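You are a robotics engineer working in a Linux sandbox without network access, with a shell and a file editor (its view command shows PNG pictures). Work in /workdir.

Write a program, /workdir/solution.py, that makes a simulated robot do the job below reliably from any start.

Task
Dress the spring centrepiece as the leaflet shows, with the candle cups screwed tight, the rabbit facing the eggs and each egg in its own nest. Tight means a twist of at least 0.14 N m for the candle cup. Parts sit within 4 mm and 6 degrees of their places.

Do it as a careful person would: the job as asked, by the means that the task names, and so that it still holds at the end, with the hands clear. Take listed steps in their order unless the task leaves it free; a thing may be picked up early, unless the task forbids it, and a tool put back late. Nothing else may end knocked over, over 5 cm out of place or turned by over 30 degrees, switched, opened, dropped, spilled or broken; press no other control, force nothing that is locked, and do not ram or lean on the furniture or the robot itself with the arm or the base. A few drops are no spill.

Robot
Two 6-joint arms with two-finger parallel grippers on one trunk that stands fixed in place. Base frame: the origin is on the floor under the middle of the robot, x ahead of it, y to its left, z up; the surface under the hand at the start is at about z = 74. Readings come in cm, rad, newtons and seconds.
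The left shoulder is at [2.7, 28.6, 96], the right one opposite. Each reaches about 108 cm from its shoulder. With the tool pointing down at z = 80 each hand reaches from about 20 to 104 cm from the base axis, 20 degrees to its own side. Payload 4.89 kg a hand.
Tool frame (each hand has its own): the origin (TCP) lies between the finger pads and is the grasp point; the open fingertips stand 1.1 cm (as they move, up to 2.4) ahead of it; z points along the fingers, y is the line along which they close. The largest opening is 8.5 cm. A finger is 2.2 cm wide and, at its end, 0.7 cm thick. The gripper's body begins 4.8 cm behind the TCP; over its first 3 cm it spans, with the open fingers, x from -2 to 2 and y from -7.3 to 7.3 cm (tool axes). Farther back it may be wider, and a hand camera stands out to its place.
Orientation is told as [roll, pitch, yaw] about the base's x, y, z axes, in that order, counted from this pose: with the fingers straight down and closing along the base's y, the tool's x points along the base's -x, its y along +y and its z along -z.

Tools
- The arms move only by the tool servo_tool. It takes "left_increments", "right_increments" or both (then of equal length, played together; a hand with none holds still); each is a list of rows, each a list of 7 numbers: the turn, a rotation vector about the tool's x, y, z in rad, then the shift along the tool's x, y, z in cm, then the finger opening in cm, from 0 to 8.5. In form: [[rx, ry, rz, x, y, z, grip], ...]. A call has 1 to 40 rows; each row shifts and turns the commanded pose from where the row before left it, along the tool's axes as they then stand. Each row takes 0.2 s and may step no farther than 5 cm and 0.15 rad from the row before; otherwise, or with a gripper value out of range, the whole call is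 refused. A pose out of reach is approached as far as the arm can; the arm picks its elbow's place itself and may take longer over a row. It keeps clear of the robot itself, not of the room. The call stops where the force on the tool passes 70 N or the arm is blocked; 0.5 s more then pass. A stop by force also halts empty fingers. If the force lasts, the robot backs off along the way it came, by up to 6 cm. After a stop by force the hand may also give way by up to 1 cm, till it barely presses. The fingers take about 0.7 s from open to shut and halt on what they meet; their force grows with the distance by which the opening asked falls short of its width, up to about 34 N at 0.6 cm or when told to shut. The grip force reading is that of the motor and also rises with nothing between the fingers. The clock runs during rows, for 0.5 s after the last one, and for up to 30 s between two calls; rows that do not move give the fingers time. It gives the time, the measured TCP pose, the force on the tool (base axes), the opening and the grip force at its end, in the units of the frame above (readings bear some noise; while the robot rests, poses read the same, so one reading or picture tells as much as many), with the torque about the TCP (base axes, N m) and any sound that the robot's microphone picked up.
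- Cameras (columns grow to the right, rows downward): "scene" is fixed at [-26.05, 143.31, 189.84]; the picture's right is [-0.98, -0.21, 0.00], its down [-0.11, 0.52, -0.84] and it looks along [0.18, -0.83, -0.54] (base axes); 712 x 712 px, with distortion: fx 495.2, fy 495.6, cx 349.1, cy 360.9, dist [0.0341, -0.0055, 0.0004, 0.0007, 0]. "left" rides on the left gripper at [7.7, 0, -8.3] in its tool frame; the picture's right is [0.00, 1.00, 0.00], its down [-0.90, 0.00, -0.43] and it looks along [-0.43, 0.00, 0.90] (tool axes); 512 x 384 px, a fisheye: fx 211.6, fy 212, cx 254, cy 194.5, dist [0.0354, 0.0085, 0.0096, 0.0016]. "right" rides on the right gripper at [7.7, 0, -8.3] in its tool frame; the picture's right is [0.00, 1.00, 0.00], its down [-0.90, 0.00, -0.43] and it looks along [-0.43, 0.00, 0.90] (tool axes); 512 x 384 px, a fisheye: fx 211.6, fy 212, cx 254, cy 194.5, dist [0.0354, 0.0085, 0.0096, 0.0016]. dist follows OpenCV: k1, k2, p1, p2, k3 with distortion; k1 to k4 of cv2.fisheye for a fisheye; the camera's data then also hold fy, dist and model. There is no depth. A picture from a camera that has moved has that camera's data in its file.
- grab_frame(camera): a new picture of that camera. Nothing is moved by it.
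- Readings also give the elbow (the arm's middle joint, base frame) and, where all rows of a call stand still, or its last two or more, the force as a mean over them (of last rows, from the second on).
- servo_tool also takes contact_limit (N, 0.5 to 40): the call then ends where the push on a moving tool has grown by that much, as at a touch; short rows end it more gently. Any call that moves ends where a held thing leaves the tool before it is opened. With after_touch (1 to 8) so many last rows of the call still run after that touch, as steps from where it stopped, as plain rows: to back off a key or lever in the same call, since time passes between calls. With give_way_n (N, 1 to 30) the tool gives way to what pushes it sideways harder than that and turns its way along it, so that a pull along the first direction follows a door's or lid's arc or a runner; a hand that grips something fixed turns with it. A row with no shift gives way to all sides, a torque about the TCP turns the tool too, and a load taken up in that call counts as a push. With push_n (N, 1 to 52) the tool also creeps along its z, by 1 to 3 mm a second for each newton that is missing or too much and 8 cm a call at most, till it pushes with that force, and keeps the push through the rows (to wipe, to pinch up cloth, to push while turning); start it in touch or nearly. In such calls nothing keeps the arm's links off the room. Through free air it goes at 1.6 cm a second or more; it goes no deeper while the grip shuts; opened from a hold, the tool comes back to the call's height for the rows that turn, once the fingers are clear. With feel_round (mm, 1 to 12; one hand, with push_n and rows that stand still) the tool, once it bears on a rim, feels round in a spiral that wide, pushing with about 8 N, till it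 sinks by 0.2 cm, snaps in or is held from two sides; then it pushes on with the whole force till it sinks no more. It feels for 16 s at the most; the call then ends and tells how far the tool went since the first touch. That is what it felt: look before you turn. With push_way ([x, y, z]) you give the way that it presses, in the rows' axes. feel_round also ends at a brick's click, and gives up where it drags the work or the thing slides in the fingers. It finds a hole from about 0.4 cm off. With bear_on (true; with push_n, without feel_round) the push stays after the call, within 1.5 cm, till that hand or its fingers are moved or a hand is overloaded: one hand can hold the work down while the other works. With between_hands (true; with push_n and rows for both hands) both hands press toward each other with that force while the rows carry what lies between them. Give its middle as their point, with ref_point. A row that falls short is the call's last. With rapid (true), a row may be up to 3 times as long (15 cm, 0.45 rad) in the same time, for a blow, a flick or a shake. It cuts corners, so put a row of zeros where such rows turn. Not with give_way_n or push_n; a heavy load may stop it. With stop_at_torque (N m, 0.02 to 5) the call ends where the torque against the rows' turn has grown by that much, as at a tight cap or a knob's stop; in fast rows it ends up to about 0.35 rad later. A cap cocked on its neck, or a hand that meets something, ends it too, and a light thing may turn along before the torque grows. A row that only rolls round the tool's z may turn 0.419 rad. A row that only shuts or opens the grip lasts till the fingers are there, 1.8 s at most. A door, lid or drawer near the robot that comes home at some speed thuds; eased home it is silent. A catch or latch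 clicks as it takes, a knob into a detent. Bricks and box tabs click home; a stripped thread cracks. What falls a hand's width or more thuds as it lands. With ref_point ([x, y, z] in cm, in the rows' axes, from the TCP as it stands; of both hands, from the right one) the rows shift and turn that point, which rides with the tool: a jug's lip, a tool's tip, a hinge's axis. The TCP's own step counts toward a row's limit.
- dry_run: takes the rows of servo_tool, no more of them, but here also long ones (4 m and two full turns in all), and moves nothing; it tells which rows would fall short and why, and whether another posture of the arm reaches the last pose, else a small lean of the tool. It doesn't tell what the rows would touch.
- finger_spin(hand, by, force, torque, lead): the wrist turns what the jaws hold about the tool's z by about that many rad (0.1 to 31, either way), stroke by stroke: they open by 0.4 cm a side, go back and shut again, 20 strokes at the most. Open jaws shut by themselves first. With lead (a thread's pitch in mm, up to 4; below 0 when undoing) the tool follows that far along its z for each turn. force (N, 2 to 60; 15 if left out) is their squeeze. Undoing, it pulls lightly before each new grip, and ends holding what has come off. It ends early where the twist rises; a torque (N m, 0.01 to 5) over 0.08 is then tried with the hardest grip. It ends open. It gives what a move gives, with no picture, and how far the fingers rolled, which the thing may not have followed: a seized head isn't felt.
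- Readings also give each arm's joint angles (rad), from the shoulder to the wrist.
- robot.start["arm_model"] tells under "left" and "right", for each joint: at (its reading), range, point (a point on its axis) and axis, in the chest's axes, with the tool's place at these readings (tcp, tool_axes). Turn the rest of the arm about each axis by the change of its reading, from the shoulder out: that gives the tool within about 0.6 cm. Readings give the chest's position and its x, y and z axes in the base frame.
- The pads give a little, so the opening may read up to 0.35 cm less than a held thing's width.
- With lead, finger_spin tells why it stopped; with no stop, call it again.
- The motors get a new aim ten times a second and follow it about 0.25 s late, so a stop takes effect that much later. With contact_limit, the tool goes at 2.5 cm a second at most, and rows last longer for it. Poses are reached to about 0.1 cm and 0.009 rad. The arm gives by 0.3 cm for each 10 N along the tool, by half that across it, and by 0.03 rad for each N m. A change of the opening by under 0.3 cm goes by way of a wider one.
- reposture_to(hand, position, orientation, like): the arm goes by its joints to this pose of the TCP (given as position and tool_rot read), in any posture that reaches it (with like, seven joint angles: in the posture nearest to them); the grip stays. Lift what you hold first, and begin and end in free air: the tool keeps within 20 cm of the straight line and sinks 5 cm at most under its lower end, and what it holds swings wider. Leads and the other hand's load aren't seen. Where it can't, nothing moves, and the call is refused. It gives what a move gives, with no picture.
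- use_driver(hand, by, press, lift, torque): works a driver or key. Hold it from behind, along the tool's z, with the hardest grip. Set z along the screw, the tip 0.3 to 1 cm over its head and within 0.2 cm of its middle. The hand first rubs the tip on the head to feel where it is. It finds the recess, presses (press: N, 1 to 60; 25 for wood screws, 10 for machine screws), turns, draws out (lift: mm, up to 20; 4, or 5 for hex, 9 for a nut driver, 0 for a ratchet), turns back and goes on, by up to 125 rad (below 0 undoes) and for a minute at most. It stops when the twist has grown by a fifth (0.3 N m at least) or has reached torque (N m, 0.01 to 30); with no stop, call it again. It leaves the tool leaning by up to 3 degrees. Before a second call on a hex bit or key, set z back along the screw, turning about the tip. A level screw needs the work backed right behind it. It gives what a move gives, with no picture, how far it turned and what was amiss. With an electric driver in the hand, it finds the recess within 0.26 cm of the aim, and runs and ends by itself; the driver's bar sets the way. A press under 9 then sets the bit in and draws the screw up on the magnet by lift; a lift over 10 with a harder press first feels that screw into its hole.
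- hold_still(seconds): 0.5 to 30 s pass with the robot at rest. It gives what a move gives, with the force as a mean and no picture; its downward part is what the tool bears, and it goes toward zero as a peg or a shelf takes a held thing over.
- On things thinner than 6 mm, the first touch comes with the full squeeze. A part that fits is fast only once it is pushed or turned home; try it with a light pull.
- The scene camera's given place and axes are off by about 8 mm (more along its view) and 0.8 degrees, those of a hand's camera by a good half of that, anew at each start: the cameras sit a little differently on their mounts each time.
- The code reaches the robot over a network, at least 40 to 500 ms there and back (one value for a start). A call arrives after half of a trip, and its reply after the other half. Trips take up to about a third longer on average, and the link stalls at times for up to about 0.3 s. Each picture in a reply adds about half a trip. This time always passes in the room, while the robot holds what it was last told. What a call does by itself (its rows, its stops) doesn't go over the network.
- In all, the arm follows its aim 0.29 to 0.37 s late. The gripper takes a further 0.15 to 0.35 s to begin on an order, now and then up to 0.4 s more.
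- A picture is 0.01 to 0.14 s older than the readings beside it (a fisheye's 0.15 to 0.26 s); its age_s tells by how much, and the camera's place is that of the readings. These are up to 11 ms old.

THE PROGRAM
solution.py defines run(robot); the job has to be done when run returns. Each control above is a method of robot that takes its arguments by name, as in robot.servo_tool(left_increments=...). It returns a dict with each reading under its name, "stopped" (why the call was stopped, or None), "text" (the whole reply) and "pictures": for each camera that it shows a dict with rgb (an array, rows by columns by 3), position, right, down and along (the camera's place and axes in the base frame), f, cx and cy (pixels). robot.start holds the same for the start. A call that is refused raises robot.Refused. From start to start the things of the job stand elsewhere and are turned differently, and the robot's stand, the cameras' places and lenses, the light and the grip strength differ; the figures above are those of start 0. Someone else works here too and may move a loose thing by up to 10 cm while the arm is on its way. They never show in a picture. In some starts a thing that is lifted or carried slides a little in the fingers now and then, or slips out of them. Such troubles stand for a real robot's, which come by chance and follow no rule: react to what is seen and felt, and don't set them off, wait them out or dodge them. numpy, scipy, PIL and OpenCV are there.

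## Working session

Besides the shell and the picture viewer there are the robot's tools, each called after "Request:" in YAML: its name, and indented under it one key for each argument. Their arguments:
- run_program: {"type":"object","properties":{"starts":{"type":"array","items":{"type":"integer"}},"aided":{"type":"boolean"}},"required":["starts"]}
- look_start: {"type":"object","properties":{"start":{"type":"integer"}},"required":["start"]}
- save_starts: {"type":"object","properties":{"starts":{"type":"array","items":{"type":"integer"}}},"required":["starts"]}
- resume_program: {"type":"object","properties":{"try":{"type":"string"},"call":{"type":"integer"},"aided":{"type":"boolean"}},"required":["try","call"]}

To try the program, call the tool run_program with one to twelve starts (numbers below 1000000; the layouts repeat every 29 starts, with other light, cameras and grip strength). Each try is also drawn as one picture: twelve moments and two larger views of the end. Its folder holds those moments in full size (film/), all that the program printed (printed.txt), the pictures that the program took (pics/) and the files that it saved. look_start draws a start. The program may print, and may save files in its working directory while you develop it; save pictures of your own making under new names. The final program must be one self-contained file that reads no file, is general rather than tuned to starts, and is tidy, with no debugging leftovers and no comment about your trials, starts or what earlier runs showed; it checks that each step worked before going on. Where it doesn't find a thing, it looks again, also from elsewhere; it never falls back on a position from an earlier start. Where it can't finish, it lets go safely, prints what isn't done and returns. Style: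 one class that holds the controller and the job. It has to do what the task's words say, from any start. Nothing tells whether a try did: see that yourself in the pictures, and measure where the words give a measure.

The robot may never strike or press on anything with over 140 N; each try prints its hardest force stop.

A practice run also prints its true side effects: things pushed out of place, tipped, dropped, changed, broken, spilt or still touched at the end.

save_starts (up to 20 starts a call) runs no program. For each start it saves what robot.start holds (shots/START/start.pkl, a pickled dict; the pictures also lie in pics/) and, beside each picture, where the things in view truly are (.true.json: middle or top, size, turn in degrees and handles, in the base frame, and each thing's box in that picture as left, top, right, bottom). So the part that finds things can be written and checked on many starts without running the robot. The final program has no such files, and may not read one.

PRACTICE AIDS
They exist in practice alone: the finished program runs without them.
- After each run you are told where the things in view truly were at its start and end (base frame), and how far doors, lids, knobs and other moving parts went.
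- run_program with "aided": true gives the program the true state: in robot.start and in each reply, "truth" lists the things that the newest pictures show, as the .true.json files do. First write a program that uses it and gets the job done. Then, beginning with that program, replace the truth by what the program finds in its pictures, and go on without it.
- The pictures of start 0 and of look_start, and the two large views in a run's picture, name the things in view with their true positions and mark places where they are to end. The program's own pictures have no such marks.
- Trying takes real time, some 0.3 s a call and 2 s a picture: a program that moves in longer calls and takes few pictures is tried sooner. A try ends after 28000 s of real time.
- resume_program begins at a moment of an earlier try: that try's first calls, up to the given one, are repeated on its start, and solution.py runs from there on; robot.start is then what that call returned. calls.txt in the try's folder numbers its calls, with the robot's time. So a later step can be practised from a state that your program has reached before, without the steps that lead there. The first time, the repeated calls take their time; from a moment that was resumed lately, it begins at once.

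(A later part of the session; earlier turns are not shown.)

```bash
cd /workdir; wc -l src/*.py dev/hooks.py; cat src/a_head.py src/b_things.py
```

```text
  120 src/a_head.py
   26 src/b_shapes.py
  134 src/b_things.py
  172 src/c_cam.py
  146 src/d_fit.py
  116 src/e_find.py
   54 src/f_arm.py
  168 src/g_room.py
  631 src/s_job.py
  110 dev/hooks.py
 1677 total
"""Dress the spring centrepiece as its leaflet shows.

Both hand cameras are calibrated on the ringed holes of the moss bed. Every part is found by fitting its outline to
the pictures, taken with a grasp that is planned for reach and clearance, looked at in the fingers, set down by
touch and looked at once more in its place. Lengths are in cm, angles in rad, forces in N.
"""
import itertools
from types import SimpleNamespace as Record

import cv2
import numpy as np
from numpy.linalg import inv
from scipy.optimize import least_squares, linear_sum_assignment
from scipy.spatial import ConvexHull, cKDTree
from scipy.spatial.distance import cdist
from scipy.spatial.transform import Rotation

UP = np.array([0.0, 0.0, 1.0])
DOWN = np.diag([-1.0, 1.0, -1.0])
HANDS = ("left", "right")
SIDE = {"left": 1, "right": -1}
OTHER = {"left": "right", "right": "left"}


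# ---------------------------------------------------------------- geometry

def unit(v):
    v = np.asarray(v, float)
    return v / (np.linalg.norm(v, axis=-1, keepdims=True) + 1e-12)


def turn(vector):
    return cv2.Rodrigues(np.asarray(vector, float))[0]


def turn_vector(matrix):
    return Rotation.from_matrix(matrix).as_rotvec()


def yawed(angle):
    return turn(UP * angle)


def wrapped(angle):
    return (angle + np.pi) % (2 * np.pi) - np.pi


def swing(a, b):
    """The shortest turn from direction a to direction b, as a rotation vector."""
    normal = np.cross(a, b)
    return unit(normal) * np.arctan2(np.linalg.norm(normal), np.dot(a, b))


def frame(place, axes=None):
    pose = np.eye(4)
    pose[:3, 3] = place
    if axes is not None:
        pose[:3, :3] = axes
    return pose


def carried(pose, points):
    return np.asarray(points, float) @ pose[:3, :3].T + pose[:3, 3]


def shifted(pose, by):
    return frame(by) @ pose


def nudged(pose, step):
    """The pose shifted and turned in its own axes."""
    return pose @ frame(step[:3], turn(step[3:6]))


def pointing(place, yaw=0.0, pitch=0.0):
    """A tool pose with the fingers down, pitched about their closing line and then yawed."""
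    return frame(place, yawed(yaw) @ turn([0, pitch, 0]) @ DOWN)


def heading(pose):
    return np.arctan2(pose[1, 0], pose[0, 0])


def lean(pose):
    return np.arccos(np.clip(pose[2, 2], -1, 1))


def twist(a, b):
    return np.linalg.norm(turn_vector(a[:3, :3].T @ b[:3, :3]))


def gap(a, b):
    return np.linalg.norm(a[:3, 3] - b[:3, 3])


def grid(*axes):
    return np.stack(np.meshgrid(*axes, indexing="ij"), -1)


def lathe(profile, n=32):
    """Points on a body of revolution about z; the profile lists (radius, height)."""
    a = np.arange(n) * 2 * np.pi / n
    return np.vstack([np.c_[r * np.cos(a), r * np.sin(a), np.full(n, z)] for r, z in profile])


def ovoid(centre, radii, pitch=0.0):
    ball = lathe([(np.sin(a), np.cos(a)) for a in np.linspace(0, np.pi, 13)], 20)
    return (ball * radii) @ turn([0, pitch, 0]).T + centre


def block(x, y, z):
    return grid(x, y, z).reshape(-1, 3).astype(float)


def inside(polygon, points, margin=0.0):
    edge = np.roll(polygon, -1, 0) - polygon
    out = unit(np.c_[edge[:, 1], -edge[:, 0]])
    return (points @ out.T - (polygon * out).sum(1)).max(1) < margin


# ---------------------------------------------------------------- the things

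# Shades of each material from dark to light, as they look when the table's wood has its middle shade.
TINTS = {
    "wood": [(120, 82, 50), (197, 145, 93), (252, 205, 145)],
    "moss": [(75, 90, 35), (135, 153, 65), (190, 205, 100)],
    "paper": [(150, 135, 125), (215, 205, 205), (250, 250, 250)],
    "paint": [(135, 112, 96), (211, 200, 200), (250, 245, 245)],
    "wax": [(140, 108, 82), (238, 212, 188), (255, 250, 235)],
    "brass": [(75, 52, 20), (150, 105, 35), (249, 200, 92), (250, 250, 190), (245, 250, 250)],
    "fur": [(62, 38, 22), (112, 70, 40), (160, 108, 72)],
    "turf": [(70, 66, 42), (139, 133, 99)],
    "bark": [(70, 44, 25), (120, 80, 54)],
    "box": [(28, 36, 16), (62, 82, 30), (100, 130, 68)],
    "leaf": [(45, 54, 20), (100, 105, 41)],
    "carrot": [(115, 48, 16), (190, 95, 42), (250, 150, 85)],
    "twine": [(85, 65, 45), (165, 130, 92)],
    "pink": [(160, 78, 70), (255, 171, 191)],
    "blue": [(85, 95, 100), (140, 185, 232)],
    "yellow": [(170, 120, 27), (250, 222, 96)],
    "green": [(115, 125, 62), (182, 231, 154)],
}


def skin(pieces, step):
    """Points about a step apart on the faces of these convex pieces."""
    points = []
    for piece in pieces:
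        faces = ConvexHull(piece).equations
        nodes = block(*[np.linspace(a, b, int((b - a) / step) + 2) for a, b in zip(piece.min(0), piece.max(0))])
        out = nodes @ faces[:, :3].T + faces[:, 3]
        near = np.abs(out.max(1)) < 0.55 * step
        points.append((nodes - faces[out.argmax(1), :3] * out.max(1)[:, None])[near])
    return np.vstack(points)


def grasps(point, width, backs, tilts, yaws=(0,), skews=(0,), spare=1.0, cost=0.0):
    """Ways to grip a thing at a point: the TCP stays back from it, and the tool tilts either way from the thing's axis."""
    return [Record(tool=nudged(pointing(point, yaw, np.radians(tilt)), [0, 0, -back, 0, 0, skew]), point=point,
                   width=width, opening=width + spare, cost=cost + abs(back - backs[0]) + abs(skew))
            for yaw, back, skew, tilt in itertools.product(yaws, backs, skews, sorted({*tilts, *np.negative(tilts)}))]


def make_kind(name, pieces, tints, core, holds=(), turns=24, rims=(), roam=1.2, rests=(), racked=0.0, seat=0.0,
              mouth=BED_TOP, wobble=0.02):
    """A kind of thing: convex pieces about its lowest point, with z up as it stands in the bed.

    core is a point well inside its main colour, and roam how far that colour's peak may lie from it. turns tells
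    how many turns about z look alike, rims are rings seen inside its outline, rests the ways in which it may lie.
    Its lowest point waits at the height racked, meets its place at mouth and ends at seat. wobble is how far a
    fitted lean may be off.
    """
    corners = np.vstack(pieces)
    middle = (corners.min(0) + corners.max(0)) / 2
    radius = np.linalg.norm(corners - middle, axis=1).max()
    return Record(name=name, pieces=pieces, tints=tints, core=np.array(core, float), holds=holds, turns=turns,
                  rims=list(rims), roam=roam, rests=[turn(rest) for rest in rests], racked=racked, seat=seat, mouth=mouth,
                  wobble=wobble, middle=middle, radius=radius, corners=corners, cloud=skin(pieces, max(0.6, radius / 28)))


def rabbit_pieces():
    pair = lambda x, y, z, radii, pitch: [ovoid([x, s * y, z], radii, pitch) for s in (1, -1)]
    body = [lathe([(2.73, 0), (2.73, 1.17)]), ovoid([-0.94, 0, 3.61], [2.73, 2.21, 2.48]),
            ovoid([0.22, 0, 5.91], [1.67, 1.62, 2.42], 0.1), ovoid([-3.64, 0, 2.42], [0.61, 0.64, 0.66]),
            *pair(-1.12, 1.64, 2.88, [1.92, 1.11, 1.62], 0.05), *pair(1.78, 0.73, 4.68, [0.45, 0.37, 1.37], -0.25)]
    head = [ovoid([0.74, 0, 8.34], [1.79, 1.42, 1.59]), ovoid([2.0, 0, 8.18], [0.89, 0.75, 0.72]),
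            *pair(-1.41, 0.92, 8.68, [1.93, 0.47, 0.7], -0.26)]
    return body + [carried(frame([0, -0.08, 0], yawed(0.34)), piece) for piece in head]


def fence_pieces():
    picket = np.vstack([block([-0.4, 0.4], [-0.6, 0.6], [1.6, 6.65]), block([-0.4, 0.4], [0], [7.4])])
    return ([picket + [0, y, 0] for y in (-4.2, -2.1, 0, 2.1, 4.2)]
            + [block([-0.22, 0.22], [-4.95, 4.95], [z, z + 0.8]) for z in (2.5, 5.0)]
            + [lathe([(0.32, 0), (0.32, 1.7)], 12) + [0, y, 0] for y in (-4.2, 4.2)])


def leaflet_pieces():
    side = lambda corners: np.array([(x, y, z) for x, z in corners for y in np.linspace(-20.8, 20.8, 3)])
    return [side([(0, 0), (0.3, 0), (15, 25.7), (15.3, 25.7)]), side([(0.3, 0), (7.5, 12.5), (18.8, 0)])]


def candle(name, height):
    holds = grasps([0, 0, height - 2.5], 4.0, (0, 1.2), TILTS)
    return make_kind(name, [lathe([(2.0, 0), (2.0, height)])], ["wax"], [0, 0, height / 2], holds, roam=2.0,
                     rests=[LYING], seat=4.67, mouth=6.15)


def egg(colour):
    profile = [(0.57, 0), (1.04, 0.3), (1.47, 0.8), (1.63, 1.4), (1.68, 2), (1.63, 2.6), (1.48, 3.2), (1.22, 3.8),
               (0.87, 4.3), (0.38, 4.6), (0.05, 4.7)]
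    holds = grasps([0, 0, 2.1], 3.35, (1.65, 1.3), TILTS)
    return make_kind(colour + " egg", [lathe(profile)], [colour], [0, 0, 2.2], holds, rests=[LYING], seat=1.7, wobble=0.08)


LYING, TILTS = [0, np.pi / 2, 0], (0, 15, 30, 45, 57, 70)
TALL, SHORT = candle("tall candle", 10.5), candle("short candle", 7.0)
GREEN, YELLOW, BLUE, PINK = (egg(colour) for colour in ("green", "yellow", "blue", "pink"))
BALL = make_kind("boxwood ball", [ovoid([0, 0, 5.8], 1.85), lathe([(0.4, 0), (0.4, 4.2)], 12)], ["box", "bark"], [0, 0, 5.8],
                 grasps([0, 0, 5.8], 3.6, (1.2, 1.55), (0, 20, 35, 45, 55, 70, 90, 120))
                 + grasps([0, 0, 5.8], 3.6, (1.4,), (70, 90), skews=(0.6, -0.6))
                 + grasps([0, 0, 5.8], 3.6, (1.8,), (90,), skews=(0, 0.3, -0.3), spare=0.7, cost=3.0)
                 + grasps([0, 0, 2.6], 0.8, (1.5, 1.95), (90,), spare=0.7, cost=1.5),
                 roam=0.8, rests=[[0, tilt, 0] for tilt in (1.57, 0.75, 1.3, 1.85, 2.35)], racked=0.8, seat=1.0)
CARROT = make_kind("carrot", [lathe([(0.3, 0), (0.69, 2), (0.85, 3.5), (0.91, 4.4), (0.78, 5.0)], 16),
                              lathe([(0.25, 5), (0.58, 7.35)], 12)], ["carrot", "leaf"], [0, 0, 3.7],
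                   grasps([0, 0, 4.3], 1.8, (1.1, 1.9, 2.5), TILTS + (90,)), rests=[[0, 1.42, 0]], racked=0.8, seat=1.0)
CUP = make_kind("candle cup", [lathe([(2.4, 1.35), (2.53, 1.6), (2.53, 3.2)]), lathe([(1.45, 0), (1.45, 0.4), (0.8, 1.35)])],
                ["brass"], [0, 0, 2.2], grasps([0, 0, 2.4], 5.0, (0.45, 1.2), TILTS),
                rims=[lathe([ring]) for ring in ((2.53, 3.2), (2.13, 3.1), (2.13, 1.77))], roam=1.6,
                rests=[[0, 0.9, 0], LYING, [0, np.pi, 0]], seat=3.33, mouth=4.1, wobble=0.04)
RABBIT = make_kind("rabbit", rabbit_pieces(), ["fur", "turf"], [-0.4, 0, 4.8],
                   grasps([0.6, 0, 6.2], 3.35, (1.2,), (0, 15, 30, 45), (0, np.pi), spare=2.4)
                   + grasps([-0.7, 0, 4.3], 5.8, (1.4,), (30, 45, 60), (np.pi / 2, -np.pi / 2), spare=1.8, cost=2.0),
                   turns=1, roam=2.0, rests=[[1.57, 0, 0], [-1.57, 0, 0], [0, -1.3, 0], LYING], seat=2.03)
FENCE = make_kind("fence", fence_pieces(), ["paint"], [0, 0, 4.5],
                  grasps([0, 0, 5.5], 0.8, (0.5, 1.5), (0, 15, 30, 45), (np.pi / 2,), spare=1.2), turns=2, roam=3.6,
                  rests=[LYING], racked=1.0, seat=1.2)
SPOOL = make_kind("spool", [lathe([(3.2, 0), (4.0, 1.2), (4.0, 5.8), (3.2, 7.0)])], ["twine"], [0, 0, 3.5], roam=2.0)
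LEAFLET = make_kind("leaflet", leaflet_pieces(), ["paper"], [3, 0, 4], turns=1)
BED = make_kind("bed", [block([-10.05, 10.05], [-18.05, 18.05], [0, BED_TOP])], ["carrot", "moss"], [0, 0, 2], turns=1)

# The leaflet's steps in their order: what goes where on the bed (ahead of its middle, to the left) and facing how.
STEPS = [(CUP, 2.4, -7.8, 0), (CUP, 2.4, 7.8, 0),
         (FENCE, 7.88, -11, 0), (FENCE, 7.88, 0, 0), (FENCE, 7.88, 11, 0),
         (RABBIT, 2.18, 0, np.pi),
         (CARROT, -2.0, 12.2, 0), (CARROT, -2.81, 6.25, 0), (CARROT, -2.81, -6.25, 0), (CARROT, -2.0, -12.2, 0),
         (BALL, 3.49, 14.9, 0), (BALL, 3.49, -14.9, 0), (BALL, -6.6, 14.9, 0), (BALL, -6.6, -14.9, 0),
         (GREEN, -6.6, -9.39, 0), (YELLOW, -6.6, -3.12, 0), (BLUE, -6.6, 3.12, 0), (PINK, -6.6, 9.39, 0),
         (SHORT, 2.4, -7.8, 0), (TALL, 2.4, 7.8, 0)]
STOCK = [(SPOOL, 1), (CARROT, 4), (BALL, 4), (GREEN, 1), (YELLOW, 1), (BLUE, 1), (PINK, 1), (FENCE, 3), (RABBIT, 1),
         (TALL, 1), (SHORT, 1), (CUP, 2)]
```

```bash
cd /workdir; cat src/f_arm.py src/g_room.py
```

```text
# ---------------------------------------------------------------- reach

def arm_geometry(start, hand):
    """Link lengths of an arm, from the robot's own model of it."""
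    model = start["arm_model"][hand]
    joints = np.array(model["point"]) + start["chest position"]
    side, tool_z = np.array(model["axis"][1]), np.array(model["tool_axes"][2])
    wrist_axis = np.array(model["axis"][5])
    wrist = abs((joints[6] - joints[5]) @ wrist_axis)
    centre = joints[6] - tool_z * ((joints[6] - joints[5]) @ tool_z)
    upper, fore = (np.linalg.norm(np.cross(joints[b] - joints[a], side)) for a, b in ((1, 3), (3, 4)))
    return Record(root=np.r_[joints[0, :2], joints[1, 2]], offset=(centre - joints[0]) @ side, upper=upper, fore=fore,
                  wrist=wrist, tool=(np.array(model["tcp"]) + start["chest position"] - centre) @ tool_z)


def posture(arm, poses):
    """The elbow-up posture for each tool pose: whether it is well within the joints' ranges, and its links."""
    poses = np.asarray(poses)
    z = poses[..., :3, 2]
    centre = poses[..., :3, 3] - arm.tool * z
    w = centre - arm.root
    radius = np.hypot(w[..., 0], w[..., 1])
    azimuth = np.arctan2(w[..., 1], w[..., 0]) - np.arcsin(np.clip(arm.offset / radius, -1, 1))
    out = np.stack([np.cos(azimuth), np.sin(azimuth), 0 * azimuth], -1)
    side = np.cross(UP, out)
    link = unit(np.cross(z, side))
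    q = w - arm.wrist * link
    ahead = (q * out).sum(-1)
    span = np.hypot(ahead, q[..., 2])
    roll = np.arctan2(-(poses[..., :3, 1] * link).sum(-1), -(poses[..., :3, 0] * link).sum(-1))
    fine = ((span > 24) & (span < arm.upper + arm.fore - 0.9) & (ahead > 14) & (np.abs(roll) < 2.9)
            & (np.abs((z * side).sum(-1)) < 0.9))
    rise = np.arctan2(q[..., 2], ahead) + np.arccos(np.clip(
        (span ** 2 + arm.upper ** 2 - arm.fore ** 2) / (2 * span * arm.upper), -1, 1))
    elbow = arm.root + arm.upper * (np.cos(rise)[..., None] * out + np.sin(rise)[..., None] * UP)
    first = arm.root + q - arm.offset * side
    joints = [centre, centre - arm.wrist * link, first] + [first + k * (elbow - first) for k in (0.2, 0.4, 0.6, 0.8, 1)]
    return Record(fine=fine, span=span, roll=roll, yaw=azimuth + roll, joints=np.stack(joints, -2))


def between(arm, a, b, step=3.5, turn_step=0.12):
    """Poses from a (left out) to b on a straight line, rolling the way that the wrist allows."""
    tilts = [swing(-UP, pose[:3, 2]) for pose in (a, b)]
    yaws = []
    for pose, tilt in zip((a, b), tilts):
        near = posture(arm, pose).yaw
        yaws.append(near + wrapped(heading(turn(-tilt) @ pose[:3, :3] @ DOWN) - near))
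    turning = np.linalg.norm(tilts[1] - tilts[0]) + abs(yaws[1] - yaws[0])
    n = int(max(1, np.ceil(gap(a, b) / step), np.ceil(turning / turn_step)))
    mix = lambda u, v, k: u + (v - u) * k / n
    return [frame(mix(a[:3, 3], b[:3, 3], k), turn(mix(*tilts, k)) @ yawed(mix(*yaws, k)) @ DOWN)
            for k in range(1, n + 1)]


# ---------------------------------------------------------------- room to move

def solid(pose, low, high):
    """A box between two corners, in the axes of a pose."""
    low, high = np.array(low, float), np.array(high, float)
    return Record(inverse=inv(pose @ frame((low + high) / 2)), half=(high - low) / 2)


def furniture(table):
    """The table and what stands round it: the wall, a cabinet with a lamp, a second table and the robot's stand."""
    (front, right, top), (back, left, _) = table
    return [solid(np.eye(4), low, high) for low, high in [
        ([front, -200, 0], [200, left, top]), ([back - 1, -200, 0], [200, 200, 200]),
        ([front + 13, left, 0], [200, 200, top + 13]), ([front + 13, left + 11, 0], [200, 200, 200]),
        ([front, -200, 0], [200, right - 25, top + 25]), ([-50, -60, 0], [17, 60, 83]), ([-50, -15, 0], [14, 15, 200])]]


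def racks(things, height):
    """The blocks in which the carrots and the fences wait."""
    boxes = []
    for kind, low, high in ((CARROT, [-10, -8.2, 0], [10, 2.2, 2.5]), (FENCE, [-7.5, -6.2, 0], [7.5, 6.2, 2.6])):
        row = np.array([thing.pose[:2, 3] for thing in things if thing.kind is kind and lean(thing.pose) < 0.15])
        if len(row) > 1:
            along = row[row[:, 0].argmax()] - row[row[:, 0].argmin()]
            boxes.append(solid(frame([*row.mean(0), height], yawed(np.arctan2(along[1], along[0]))), low, high))
    return boxes


def hand_spheres(width):
    """Spheres (x, y, z, radius) that cover the gripper and its camera, in the tool frame."""
    tip, y = fingertip(width), width / 2
    finger = [(x, y + radius, tip - back, radius) for back, radius, across in (
        (0.33, 0.35, (-0.78, 0, 0.78)), (1.0, 0.55, (-0.6, 0.6)), (1.8, 0.7, (-0.5, 0.5)), (2.7, 0.7, (-0.5, 0.5)),
        (3.6, 0.8, (-0.45, 0.45)), (4.6, 1.15, (-0.5, 0.5))) for x in across]
    finger += [(0, y + 1 + k * (4.5 - y), tip - 4.6 - k * (3.6 + tip), 1.3 + 0.8 * k) for k in (0.35, 0.7, 1)]
    body = [(0, y, -7.1, 2.4) for y in (-2, 0, 2)] + [(0, 0, z, 4.0) for z in (-12, -15.5, -19)]
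    camera = [(8.3, 0, -10, 2.8), (5, 0, -11, 2.1), (-4.3, 0, -10, 2.4)]
    return np.vstack([finger, np.multiply(finger, [1, -1, 1, 1]), body, camera])


def posed(poses, spheres):
    """The spheres carried by each of the poses."""
    centres = spheres[..., :3] @ np.swapaxes(poses[..., :3, :3], -1, -2) + poses[..., None, :3, 3]
    return np.concatenate([centres, np.broadcast_to(spheres[..., 3:], centres.shape[:-1] + (1,))], -1)


def arm_spheres(arm, poses, spheres):
    """The same, together with spheres for the wrist and the forearm."""
    joints = posture(arm, poses).joints
    return np.concatenate([posed(poses, spheres), np.concatenate([joints, np.full_like(joints[..., :1], 6.0)], -1)], -2)


def to_solid(box, points):
    out = np.abs(carried(box.inverse, points)) - box.half
    x, y, z = np.moveaxis(out, -1, 0)
    return np.sqrt(np.square(np.maximum(out, 0)) @ np.ones(3)) + np.minimum(np.maximum(np.maximum(x, y), z), 0)


def room(scene, spheres, favour=1.0, enough=4.0):
    """The least gap between each set of spheres and the scene; gaps to solids count favour times."""
    points, radii = spheres[..., :3].reshape(-1, 3), spheres[..., 3].ravel()
    least = np.full(len(points), enough)
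    for group in (radii < 1.5, radii >= 1.5):
        if group.any():
            near, size = points[group], radii[group]
            gaps = scene.tree.query(near, distance_upper_bound=size.max() + enough)[0] - size
            centre = (near.min(0) + near.max(0)) / 2
            for box in scene.solids:
                if to_solid(box, centre) < np.linalg.norm(near.max(0) - centre) + size.max() + enough:
                    gaps = np.minimum(gaps, favour * (to_solid(box, near) - size))
            least[group] = np.minimum(gaps, enough)
    return least.reshape(spheres.shape[:-1]).min(-1)


def apart(spheres, others):
    """The least gap between each set of spheres and all of the others."""
    others = others.reshape(-1, 4)
    distance = cdist(spheres.reshape(-1, 4)[:, :3], others[:, :3]) - others[:, 3]
    return (distance.min(1).reshape(spheres.shape[:-1]) - spheres[..., 3]).min(-1)


def backed(tool, by):
    return tool @ frame([0, 0, -by])


def within_reach(arm, pose):
    """The pose, drawn toward the arm's root if it lies too far out."""
    while posture(arm, pose).span > arm.upper + arm.fore - 1.5:
        pose = shifted(pose, 0.5 * unit((arm.root - pose[:3, 3]) * [1, 1, 0.2]))
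    return pose


def find_route(arm, scene, spheres, start, end, lowest, others):
    """The corners of the lowest way up, across and down that keeps well clear of the scene and of other spheres."""
    best, most = None, 0.3
    for lift, bow in sorted(itertools.product(np.arange(0, 36, 1.5), (0, 9, 18)), key=lambda way: way[0] + 0.5 * way[1]):
        level = max(min(start[2, 3], end[2, 3]), lowest) + lift
        corners = [within_reach(arm, shifted(pose, UP * (level - pose[2, 3]))) if level > pose[2, 3] else pose
                   for pose in (start, end)]
        if bow:
            line = between(arm, *corners)
            corners.insert(1, shifted(line[len(line) // 2], [-bow, 0, 0]))
        across = np.array(corners[:1] + [pose for a, b in zip(corners, corners[1:]) for pose in between(arm, a, b, 1.8)])
        if posture(arm, across[1:]).fine.all():
            least = room(scene, arm_spheres(arm, across, spheres)).min()
            if len(others):
                whole = np.array([*between(arm, start, corners[0]), *across, *between(arm, corners[-1], end)])
                least = min(least, apart(arm_spheres(arm, whole, spheres), others).min())
            if least > most:
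                best, most = corners + [end], least
            if least >= 3.0:
                break
    return best


def aligned(kind, pose, goal):
    """Of the poses that look like the goal, the one nearest to the pose."""
    if kind.turns == 24:
        return frame(goal[:3, 3], turn(swing(pose[:3, 2], goal[:3, 2])) @ pose[:3, :3])
    alike = [goal @ frame([0, 0, 0], yawed(2 * np.pi * k / kind.turns)) for k in range(kind.turns)]
    return max(alike, key=lambda other: np.trace(other[:3, :3].T @ pose[:3, :3]))


def rate_grasps(arms, scene, kind, pose, holds):
    """For each hand and way to hold a thing at this pose: the best tool pose, its cost and the room round it."""
    alike = np.array([pose @ frame([0, 0, 0], yawed(2 * np.pi * k / kind.turns)) for k in range(kind.turns)])
    numbers = np.repeat(np.arange(len(holds)), len(alike))
    tools = np.concatenate([alike @ hold.tool for hold in holds])
    numbers, tools = numbers[tools[:, 2, 2] < -0.3], tools[tools[:, 2, 2] < -0.3]
    ways = np.stack([tools, backed(tools, 2.5), shifted(tools, 3 * UP), backed(tools, 7), shifted(tools, 6 * UP)], 1)
    costs = {}
    for hand, arm in arms.items():
        stance = posture(arm, ways)
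        good = stance.fine.all(1)
        good[good] = room(scene, arm_spheres(arm, tools[good], NOTHING), enough=1.5) > 1
        strain = 0.008 * stance.span[:, 0] + 0.04 * np.maximum(stance.span.max(1) - 76, 0) ** 2 + 0.08 * stance.roll[:, 0] ** 2
        costs[hand] = np.where(good, strain + 2 * np.arccos(np.minimum(-tools[:, 2, 2], 1)) ** 2, np.inf)
    gaps = np.where(np.min(list(costs.values()), 0) < np.inf, 2.0, -1.0)
    spheres = np.array([hand_spheres(hold.opening) for hold in holds])[numbers]
    for stage in range(4):
        good = gaps > -0.5
        gaps[good] = np.minimum(gaps[good], room(scene, posed(ways[good, stage], spheres[good]), 3.0, 2.0))
    tightness = np.where(gaps > -0.5, 2 * np.maximum(1.4 - gaps, 0) ** 2 + 25 * np.maximum(0.3 - gaps, 0), np.inf)
    rated = {}
    for hand, number in itertools.product(arms, np.unique(numbers)):
        cost = np.where(numbers == number, costs[hand] + tightness + holds[number].cost, np.inf)
        if cost.min() < np.inf:
            rated[hand, number] = Record(tool=tools[cost.argmin()], cost=cost.min(), room=gaps[cost.argmin()])
    return rated


def match_grasps(picks, puts):
    """The cheapest grasp that serves both to pick a thing up and to put it down."""
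    plans = [Record(hand=key[0], number=key[1], pick=picks[key], put=puts[key], cost=picks[key].cost + puts[key].cost)
             for key in picks if key in puts]
    return min(plans, key=lambda plan: plan.cost, default=Record(cost=np.inf))


def outlooks(mount, point, rises, distances):
    """Tool poses all round a point with the camera aimed at it."""
    poses = []
    for yaw, rise, distance in itertools.product(np.arange(24) * np.pi / 12, rises, distances):
        tool = pointing([0, 0, 0], yaw, rise - np.arcsin(mount[2, 2]))
        camera = tool @ mount
        poses.append(shifted(tool, point - distance * camera[:3, 2] - camera[:3, 3]))
    return np.array(poses)
```

```bash
cd /workdir; sed -n 1,330p src/s_job.py
```

```text
# ---------------------------------------------------------------- the job

# Camera stations of the left hand from the bed's middle (mirrored for the right): ahead, aside, up, yaw and pitch.
WIDE_LOOKS = [(-8, 40, 30, 0, 0), (12, 36, 28, 0, -0.2), (4, 20, 29, -1.57, 0), (-10, 12, 30, 0, 0)]
CLOSE_LOOKS = [(-2, 6, 16, -1.2, 0), (1, 2, 18, 0, 0.2), (-2, -4, 16, 1.2, 0), (-7, 0, 16, 0, -0.4)]
LAST_LOOKS = [(-2, 14, 24, -1.0, 0), (-6, 8, 24, 0, -0.2), (-2, -2, 24, 1.0, 0)]
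OPEN = 8.5
HOVER = 2.6
# The cups' thread: its pitch in mm, its length in rad, the height of a cup's foot at its end and the twist in N m.
PITCH, THREAD, SCREWED_DOWN, TIGHT = 1.2, 18.5, 2.95, 0.2


class Centrepiece:
    """Drives both arms and dresses the centrepiece. A step that goes wrong raises RuntimeError and is tried again."""

    def __init__(self, robot):
        self.robot = robot
        self.reading = dict(robot.start)
        self.arms = {hand: arm_geometry(robot.start, hand) for hand in HANDS}
        self.aim = {hand: self.tool(hand) for hand in HANDS}
        self.grip = dict.fromkeys(HANDS, OPEN)
        self.mounts = {}
        for hand in HANDS:
            picture = robot.start["pictures"][hand]
            camera = frame(picture["position"], np.transpose([picture[axis] for axis in ("right", "down", "along")]))
            self.mounts[hand] = inv(self.tool(hand)) @ camera
        self.height = 74.0
        self.bed = self.table = self.held = None
        self.bed_lost = False
        self.solids = [solid(np.eye(4), [20, -200, 0], [200, 200, self.height + 11])]
        self.leaflet = Record(kind=LEAFLET, pose=None)
        self.things = [Record(kind=kind, pose=None, last=None, views=[], place=None, fresh=False, misses=[])
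                       for kind, count in STOCK for _ in range(count)]
        self.places = [Record(kind=kind, pose=frame([a, b, kind.seat], yawed(yaw)), mouth=kind.mouth, done=False)
                       for kind, a, b, yaw in STEPS]

    # ------------------------------------------------------------ moving

    def tool(self, hand):
        axes = Rotation.from_euler("xyz", self.reading[hand + "_tool_rot"]).as_matrix()
        return frame(self.reading[hand + "_position"], axes @ DOWN)

    def call(self, name, **arguments):
        """Use one of the robot's controls, and draw the remembered aims toward where the hands really are."""
        self.reading.update(getattr(self.robot, name)(**arguments))
        for hand in HANDS:
            aim, tool = self.aim[hand], self.tool(hand)
            trust = 1.0 if gap(aim, tool) > 0.2 or twist(aim, tool) > 0.03 else 0.3
            error = inv(aim) @ tool
            self.aim[hand] = nudged(aim, trust * np.r_[error[:3, 3], turn_vector(error[:3, :3])])
        if self.held:
            self.held.thing.pose = self.tool(self.held.hand) @ self.held.pose
            if self.reading[self.held.hand + "_width"] < self.held.width - min(1.0, 0.5 * self.held.width):
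                thing, self.held = self.held.thing, None
                self.lose(thing)
                raise RuntimeError(f"the {thing.kind.name} slipped out of the fingers")
        return self.reading["stopped"]

    def play(self, hand, poses, **options):
        """Send a hand through these poses; tells why it was stopped, if it was."""
        for first in range(0, len(poses), 40):
            part = poses[first:first + 40]
            steps = [inv(a) @ b for a, b in zip([self.aim[hand]] + part, part)]
            rows = [np.r_[turn_vector(step[:3, :3]), step[:3, 3], self.grip[hand]].tolist() for step in steps]
            self.aim[hand] = part[-1]
            if self.call("servo_tool", **{hand + "_increments": rows}, **options):
                break
        return self.reading["stopped"]

    def line(self, hand, corners, step):
        """Poses from the hand's aim through these corners, with a pause at each so that it isn't cut."""
        poses = []
        for a, b in zip([self.aim[hand]] + corners, corners):
            if gap(a, b) > 0.01 or twist(a, b) > 0.001:
                poses += poses[-1:] + between(self.arms[hand], a, b, step)
        return poses or corners[-1:]

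    def go(self, hand, corners, step=3.0):
        """Move through free air, and make sure of having arrived."""
        stopped = self.play(hand, self.line(hand, corners, step))
        if stopped or gap(self.tool(hand), corners[-1]) > 1.0:
            self.call("hold_still", seconds=1.0)
            raise RuntimeError(f"the {hand} hand didn't get where it was sent ({stopped or 'it fell short'})")

    def set_grip(self, hand, opening):
        self.grip[hand] = float(opening)
        self.play(hand, [self.aim[hand]])

    def known(self, without=None):
        return [thing for thing in [self.leaflet] + self.things if thing.pose is not None and thing is not without]

    def scene(self, without=None):
        bed = [] if self.bed is None else [solid(self.bed, [-10.3, -18.3, 0], [10.3, 18.3, BED_TOP])]
        return Record(tree=cKDTree(np.vstack([as_blockers(self.known(without))[:, :3], -UP])), solids=self.solids + bed)

    def bulk(self, hand):
        """Spheres for a hand and for what it holds, in its tool frame."""
        if self.held and self.held.hand == hand:
            cloud = carried(self.held.pose, self.held.thing.kind.cloud[::2])
            return np.vstack([hand_spheres(self.held.width), np.c_[cloud, np.zeros(len(cloud))]])
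        return hand_spheres(max(self.grip[hand], self.reading[hand + "_width"]))

    def body(self, hand, poses=None):
        """Spheres for a whole arm at these tool poses, or as it stands."""
        return arm_spheres(self.arms[hand], np.array([self.aim[hand]] if poses is None else poses), self.bulk(hand))

    def route(self, hand, target, others=NOTHING):
        """A load is carried low; an empty hand stays above anything that may have been put in its way."""
        load = self.held.thing if self.held and self.held.hand == hand else None
        return find_route(self.arms[hand], self.scene(load), self.bulk(hand), self.aim[hand], target,
                          self.height + (0 if load else 14.5), others)

    def travel(self, hand, target, then=()):
        """Go to a pose clear of everything; the other hand makes way, also for the poses that are to follow."""
        other = OTHER[hand]
        busy = self.held and self.held.hand == other
        corners = self.route(hand, target, self.body(other) if busy else NOTHING)
        if corners is None:
            raise RuntimeError(f"no free way for the {hand} hand")
        if not busy:
            self.make_way(other, self.body(hand, self.line(hand, corners, 4.0) + list(then)))
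        self.go(hand, corners, 2.2 if self.held and not busy else 3.5)

    def make_way(self, hand, spheres):
        """Take a hand out of the way of these spheres, no farther than needed."""
        if apart(self.body(hand), spheres)[0] > 4:
            return
        side, scene = SIDE[hand], self.scene()
        spots = [shifted(self.aim[hand], [-back, side * out, up]) for back, out, up in block([0, 10], [12, 24], [4, 12])]
        spots += [pointing([x, side * y, 108]) for x, y in ((40, 45), (40, 60), (26, 68))]
        for spot in sorted(spots, key=lambda spot: gap(spot, self.aim[hand])):
            body = self.body(hand, [spot])
            if posture(self.arms[hand], spot).fine and room(scene, body)[0] > 3 and apart(body, spheres)[0] > 5:
                corners = self.route(hand, spot, self.body(OTHER[hand]))
                if corners:
                    return self.go(hand, corners, 3.5)
        raise RuntimeError(f"the {hand} hand can't make way")

    # ------------------------------------------------------------ looking

    def look(self, *hands):
        self.call("hold_still", seconds=0.5)
        grippers = {hand: (self.tool(hand), self.reading[hand + "_width"]) for hand in HANDS}
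        return [make_view(self.robot.grab_frame(camera=hand)["pictures"][hand], hand, self.mounts[hand], grippers)
                for hand in hands]

    def tour(self, stations, offset=0.0):
        """Pictures by each hand from these stations round the bed."""
        views = []
        for hand in HANDS:
            self.grip[hand], side = OPEN, SIDE[hand]
            for ahead, aside, up, yaw, pitch in stations:
                place = self.bed[:3, 3] + [ahead - abs(offset), side * (aside + offset), up]
                self.travel(hand, within_reach(self.arms[hand], pointing(place, side * yaw, pitch)))
                views += self.look(hand)
        return views

    def spot_bed(self, views):
        """The bed's pose from these pictures, or else from other places."""
        for x, y, hand in itertools.product((55, 68), (12, -5), HANDS):
            sightings = [rings for rings in (find_bed(view, self.height) for view in views) if rings]
            if sightings:
                return max(sightings, key=lambda rings: len(rings.numbers)).bed
            self.travel(hand, pointing([x, SIDE[hand] * y, self.height + 31]))
            views = self.look(hand)
        raise RuntimeError("the bed wasn't found")

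    def calibrate_cameras(self):
        """Calibrate both cameras on the bed's rings; gives the pictures that were taken for it."""
        grippers = {hand: (self.tool(hand), OPEN) for hand in HANDS}
        views = [make_view(self.robot.start["pictures"][hand], hand, self.mounts[hand], grippers) for hand in HANDS]
        for offset in (0.0, 2.0, -2.0):
            self.bed = self.spot_bed(views)
            self.leaflet.pose = frame(self.bed[:3, 3] + [12, 0, 0])
            views, mounts, bed = self.tour(WIDE_LOOKS + CLOSE_LOOKS, offset), self.mounts, self.bed
            for reach, turning in ((2.1, 0.036), (0.45, 0.0)):
                mounts, bed, counts = calibrate(views, mounts, bed, reach, turning)
                views = [make_view(view.picture, view.hand, mounts[view.hand], view.grippers) for view in views]
            if min(counts) >= 30:
                self.mounts, self.bed = mounts, bed
                return views
            views = self.look_round(self.bed[:3, 3])
        raise RuntimeError("the cameras don't show the bed's rings well enough")

    def get_bearings(self):
        """Find the bed, the table, the leaflet and all that lies about."""
        views = self.calibrate_cameras()
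        self.height = self.bed[2, 3]
        views = [view for view in views if view.tool[2, 3] > self.height + 22]
        self.table = find_table(views, self.height)
        if self.table is None:
            raise RuntimeError("the table wasn't found")
        self.leaflet.pose = find_leaflet(views, self.bed).pose
        self.find_missing(views, fallen=False)
        self.solids = furniture(self.table) + racks(self.known(), self.height)
        if any(thing.pose is None for thing in self.things if thing.kind.holds):
            self.find_missing(self.tour(WIDE_LOOKS, 5.0), fallen=True)
            self.solids = furniture(self.table) + racks(self.known(), self.height)

    def find_missing(self, views, fallen, near=None):
        """Search these pictures for the things whose whereabouts aren't known, over the table or near a point."""
        (front, right, _), (back, left, _) = self.table
        spots = block(np.arange(front, back, 0.7), np.arange(right, left, 0.7), self.height + np.arange(1, 7.5))
        behind = carried(inv(self.leaflet.pose), spots)
        spots = spots[(behind[:, 0] < -1) | (np.abs(behind[:, 1]) > 22)]
        if near is not None:
            spots = spots[np.linalg.norm((spots - near)[:, :2], axis=1) < 20]
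        on_bed = (np.abs(carried(inv(self.bed), spots)[:, :2]) < [11, 19]).all(1)
        for region in (spots[~on_bed], spots[on_bed & fallen & (spots[:, 2] > self.height + BED_TOP)]):
            proof = evidence(views, region) if len(region) else None
            for kind, _ in STOCK:
                missing = [thing for thing in self.things if thing.kind is kind and thing.pose is None]
                if missing and proof:
                    colour = proof(lambda view: likeness(view, kind.tints[:1]) * over_table(view, self.table, self.leaflet.pose))
                    fits = search(kind, len(missing), fallen or kind is BALL, views, region, colour / 255, self.height,
                                  self.known())
                    for thing, found in zip(missing, fits):
                        thing.pose, thing.views = found.pose, found.views[:2]

    def lose(self, thing):
        """Note that a thing isn't where it was thought to be."""
        if thing.place:
            thing.place.done = False
        thing.last, thing.pose, thing.place = carried(thing.pose, thing.kind.core), None, None

    def look_round(self, point, count=3):
        """Pictures of a point from above, each from as far from the others as the hands can get."""
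        scene, options, views = self.scene(), [], []
        for hand in HANDS:
            self.grip[hand] = OPEN
            poses = outlooks(self.mounts[hand], point, (0.95, 1.2), (28,))
            poses = poses[posture(self.arms[hand], poses).fine]
            options += [(hand, pose) for pose in poses[room(scene, self.body(hand, poses)) > 3]] if len(poses) else []
        for _ in range(min(count, len(options))):
            hand, pose = max(options, key=lambda option: min(
                [25] + [gap(option[1] @ self.mounts[option[0]], view.pose) for view in views])
                - 0.15 * gap(option[1], self.aim[option[0]]) - 2 * twist(option[1], self.aim[option[0]]))
            self.travel(hand, pose)
            views += self.look(hand)
        return views

    def look_for(self, thing):
        """Search for a thing round the spot where it was last, and then all over the table."""
        thing.fresh = True
        if thing.pose is None and thing.last is not None:
            point = np.r_[thing.last[:2], self.height + 3]
            self.find_missing(self.look_round(point), True, point)
        for offset in (0.0, 7.0):
            if thing.pose is None:
                self.find_missing(self.tour(WIDE_LOOKS, offset), True)
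        if thing.pose is None:
            raise LookupError(f"the {thing.kind.name} wasn't found")

    def watch(self, hand, then):
        """Bring a hand's camera to where it best shows how the other one holds its thing."""
        thing, holder = self.held.thing, OTHER[hand]
        self.grip[hand] = OPEN
        point = carried(thing.pose, thing.kind.middle * 0.7)
        poses = np.concatenate([[self.aim[hand]], outlooks(self.mounts[hand], point, (0.55, 0.75, 0.95), (25, 31, 40))])
        poses = poses[posture(self.arms[hand], poses).fine]
        body, holding = self.body(hand, poses), self.body(holder, [self.aim[holder], *then])
        poses = poses[(room(self.scene(thing), body) > 3) & (apart(body, holding) > 4)]
        blockers = np.vstack([as_blockers(self.known(thing)),
                              arm_spheres(self.arms[holder], self.aim[holder], hand_spheres(self.held.width))])
        own = np.diag([2.0] * 3 + [40.0] * 3) + insight(
            thing.kind, thing.pose, (self.aim[holder] @ self.mounts[holder])[:3, 3], blockers)

        def drawback(pose):
            camera, fingers = pose @ self.mounts[hand], posed(pose, hand_spheres(OPEN))
            doubt = np.diag(inv(own + insight(thing.kind, thing.pose, camera[:3, 3], np.vstack([blockers, fingers]))))
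            return (12 * np.sqrt(doubt @ [1, 1, 1, 4, 4, 0]) + 8 * (1 - unit(point - camera[:3, 3]) @ camera[:3, 2])
                    + 0.004 * gap(pose, self.aim[hand]) + 0.1 * twist(pose, self.aim[hand]))

        for pose in sorted(poses, key=drawback)[:12]:
            corners = self.route(hand, pose, self.body(holder))
            if corners:
                return self.go(hand, corners, 3.5)

    def follow_bed(self, views):
        """Keep track of small shifts of the bed by the rings that are still in sight, and notice if it has gone."""
        blockers, sightings, expected = as_blockers(self.known()), [], 0
        rims = [carried(self.bed, lathe([(radius + 0.4, BED_TOP)], 6) + [a, b, 0]) for a, b, radius in RINGS]
        for view in views:
            clear = np.array([sees(view, rim).all() and not hidden(view.pose[:3, 3], rim, blockers).any() for rim in rims])
            rings = find_rings(view, self.bed, 0.45, 0.0)
            keep = clear[rings.numbers]
            sightings.append((view, Record(numbers=np.array(rings.numbers, int)[keep], pixels=rings.pixels[keep])))
            expected += clear.sum()
        count = sum(len(rings.numbers) for _, rings in sightings)
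        self.bed_lost = expected >= 10 and count < 0.25 * expected
        if count >= 4 and not self.bed_lost:
            moved = lambda p: nudged(self.bed, [p[0], p[1], 0, 0, 0, p[2] / 12])
            errors = lambda p: np.concatenate([10 * p] + [ring_errors(view, rings, moved(p)) for view, rings in sightings])
            self.move_bed(moved(least_squares(errors, np.zeros(3), loss="soft_l1", f_scale=0.5).x))

    def move_bed(self, pose):
        for thing in self.things:
            if thing.place:
                thing.pose = pose @ inv(self.bed) @ thing.pose
        self.bed = pose

    def fit_held(self, views):
        """See how the held thing really sits in the fingers."""
        thing, tool = self.held.thing, self.tool(self.held.hand)
        kind, blockers = thing.kind, as_blockers(self.known(thing))
        fitted = lambda pose, tilting: fit(kind, pose, views, [0.6, 0.3, 0.6] + [tilting] * 3, blockers, axes=tool[:3, :3])
        found = fitted(thing.pose, 0.15)
        angles = (0,) if found.score > 0.6 else (0, -0.25, 0.25, -0.55, 0.55)
        slid = max((fitted(shifted(nudged(tool, [0, 0, 0, 0, angle, 0]) @ self.held.pose, -down * UP), 0.15)
                    for angle in angles for down in (0.3, 1.0, 1.8, 2.7)), key=lambda found: found.merit)
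        if slid.merit > 1.25 * max(found.merit, 0) + 2:
            found = fitted(slid.pose, 0.15)
        upright = frame(found.pose[:3, 3], thing.pose[:3, :3])
        if twist(aligned(kind, found.pose, upright), found.pose) < kind.wobble:
            found = fitted(upright, 0.002)
        if found.score > 0.4:
            thing.pose, self.held.pose = found.pose, inv(tool) @ found.pose
        return found

    def measure(self, thing, place, views):
        """Fit a thing in its place, and judge whether it sits there as it should."""
        kind, goal = thing.kind, self.bed @ place.pose
        found = fit(kind, goal, views, [1, 1, 0.5, 0.1, 0.1, 0.2], as_blockers(self.known(thing)), self.height + place.mouth)
        ideal = aligned(kind, found.pose, goal)
        off = np.linalg.norm(carried(found.pose, kind.core) - carried(ideal, kind.core))
        found.good = found.score > 0.45 and off < 0.36 and twist(found.pose, ideal) < 0.06 + kind.wobble
        return found

    def inspect(self, thing, place, views):
        """Whether a thing sits in its place, with a second look in doubt; if it doesn't, note where it is."""
```

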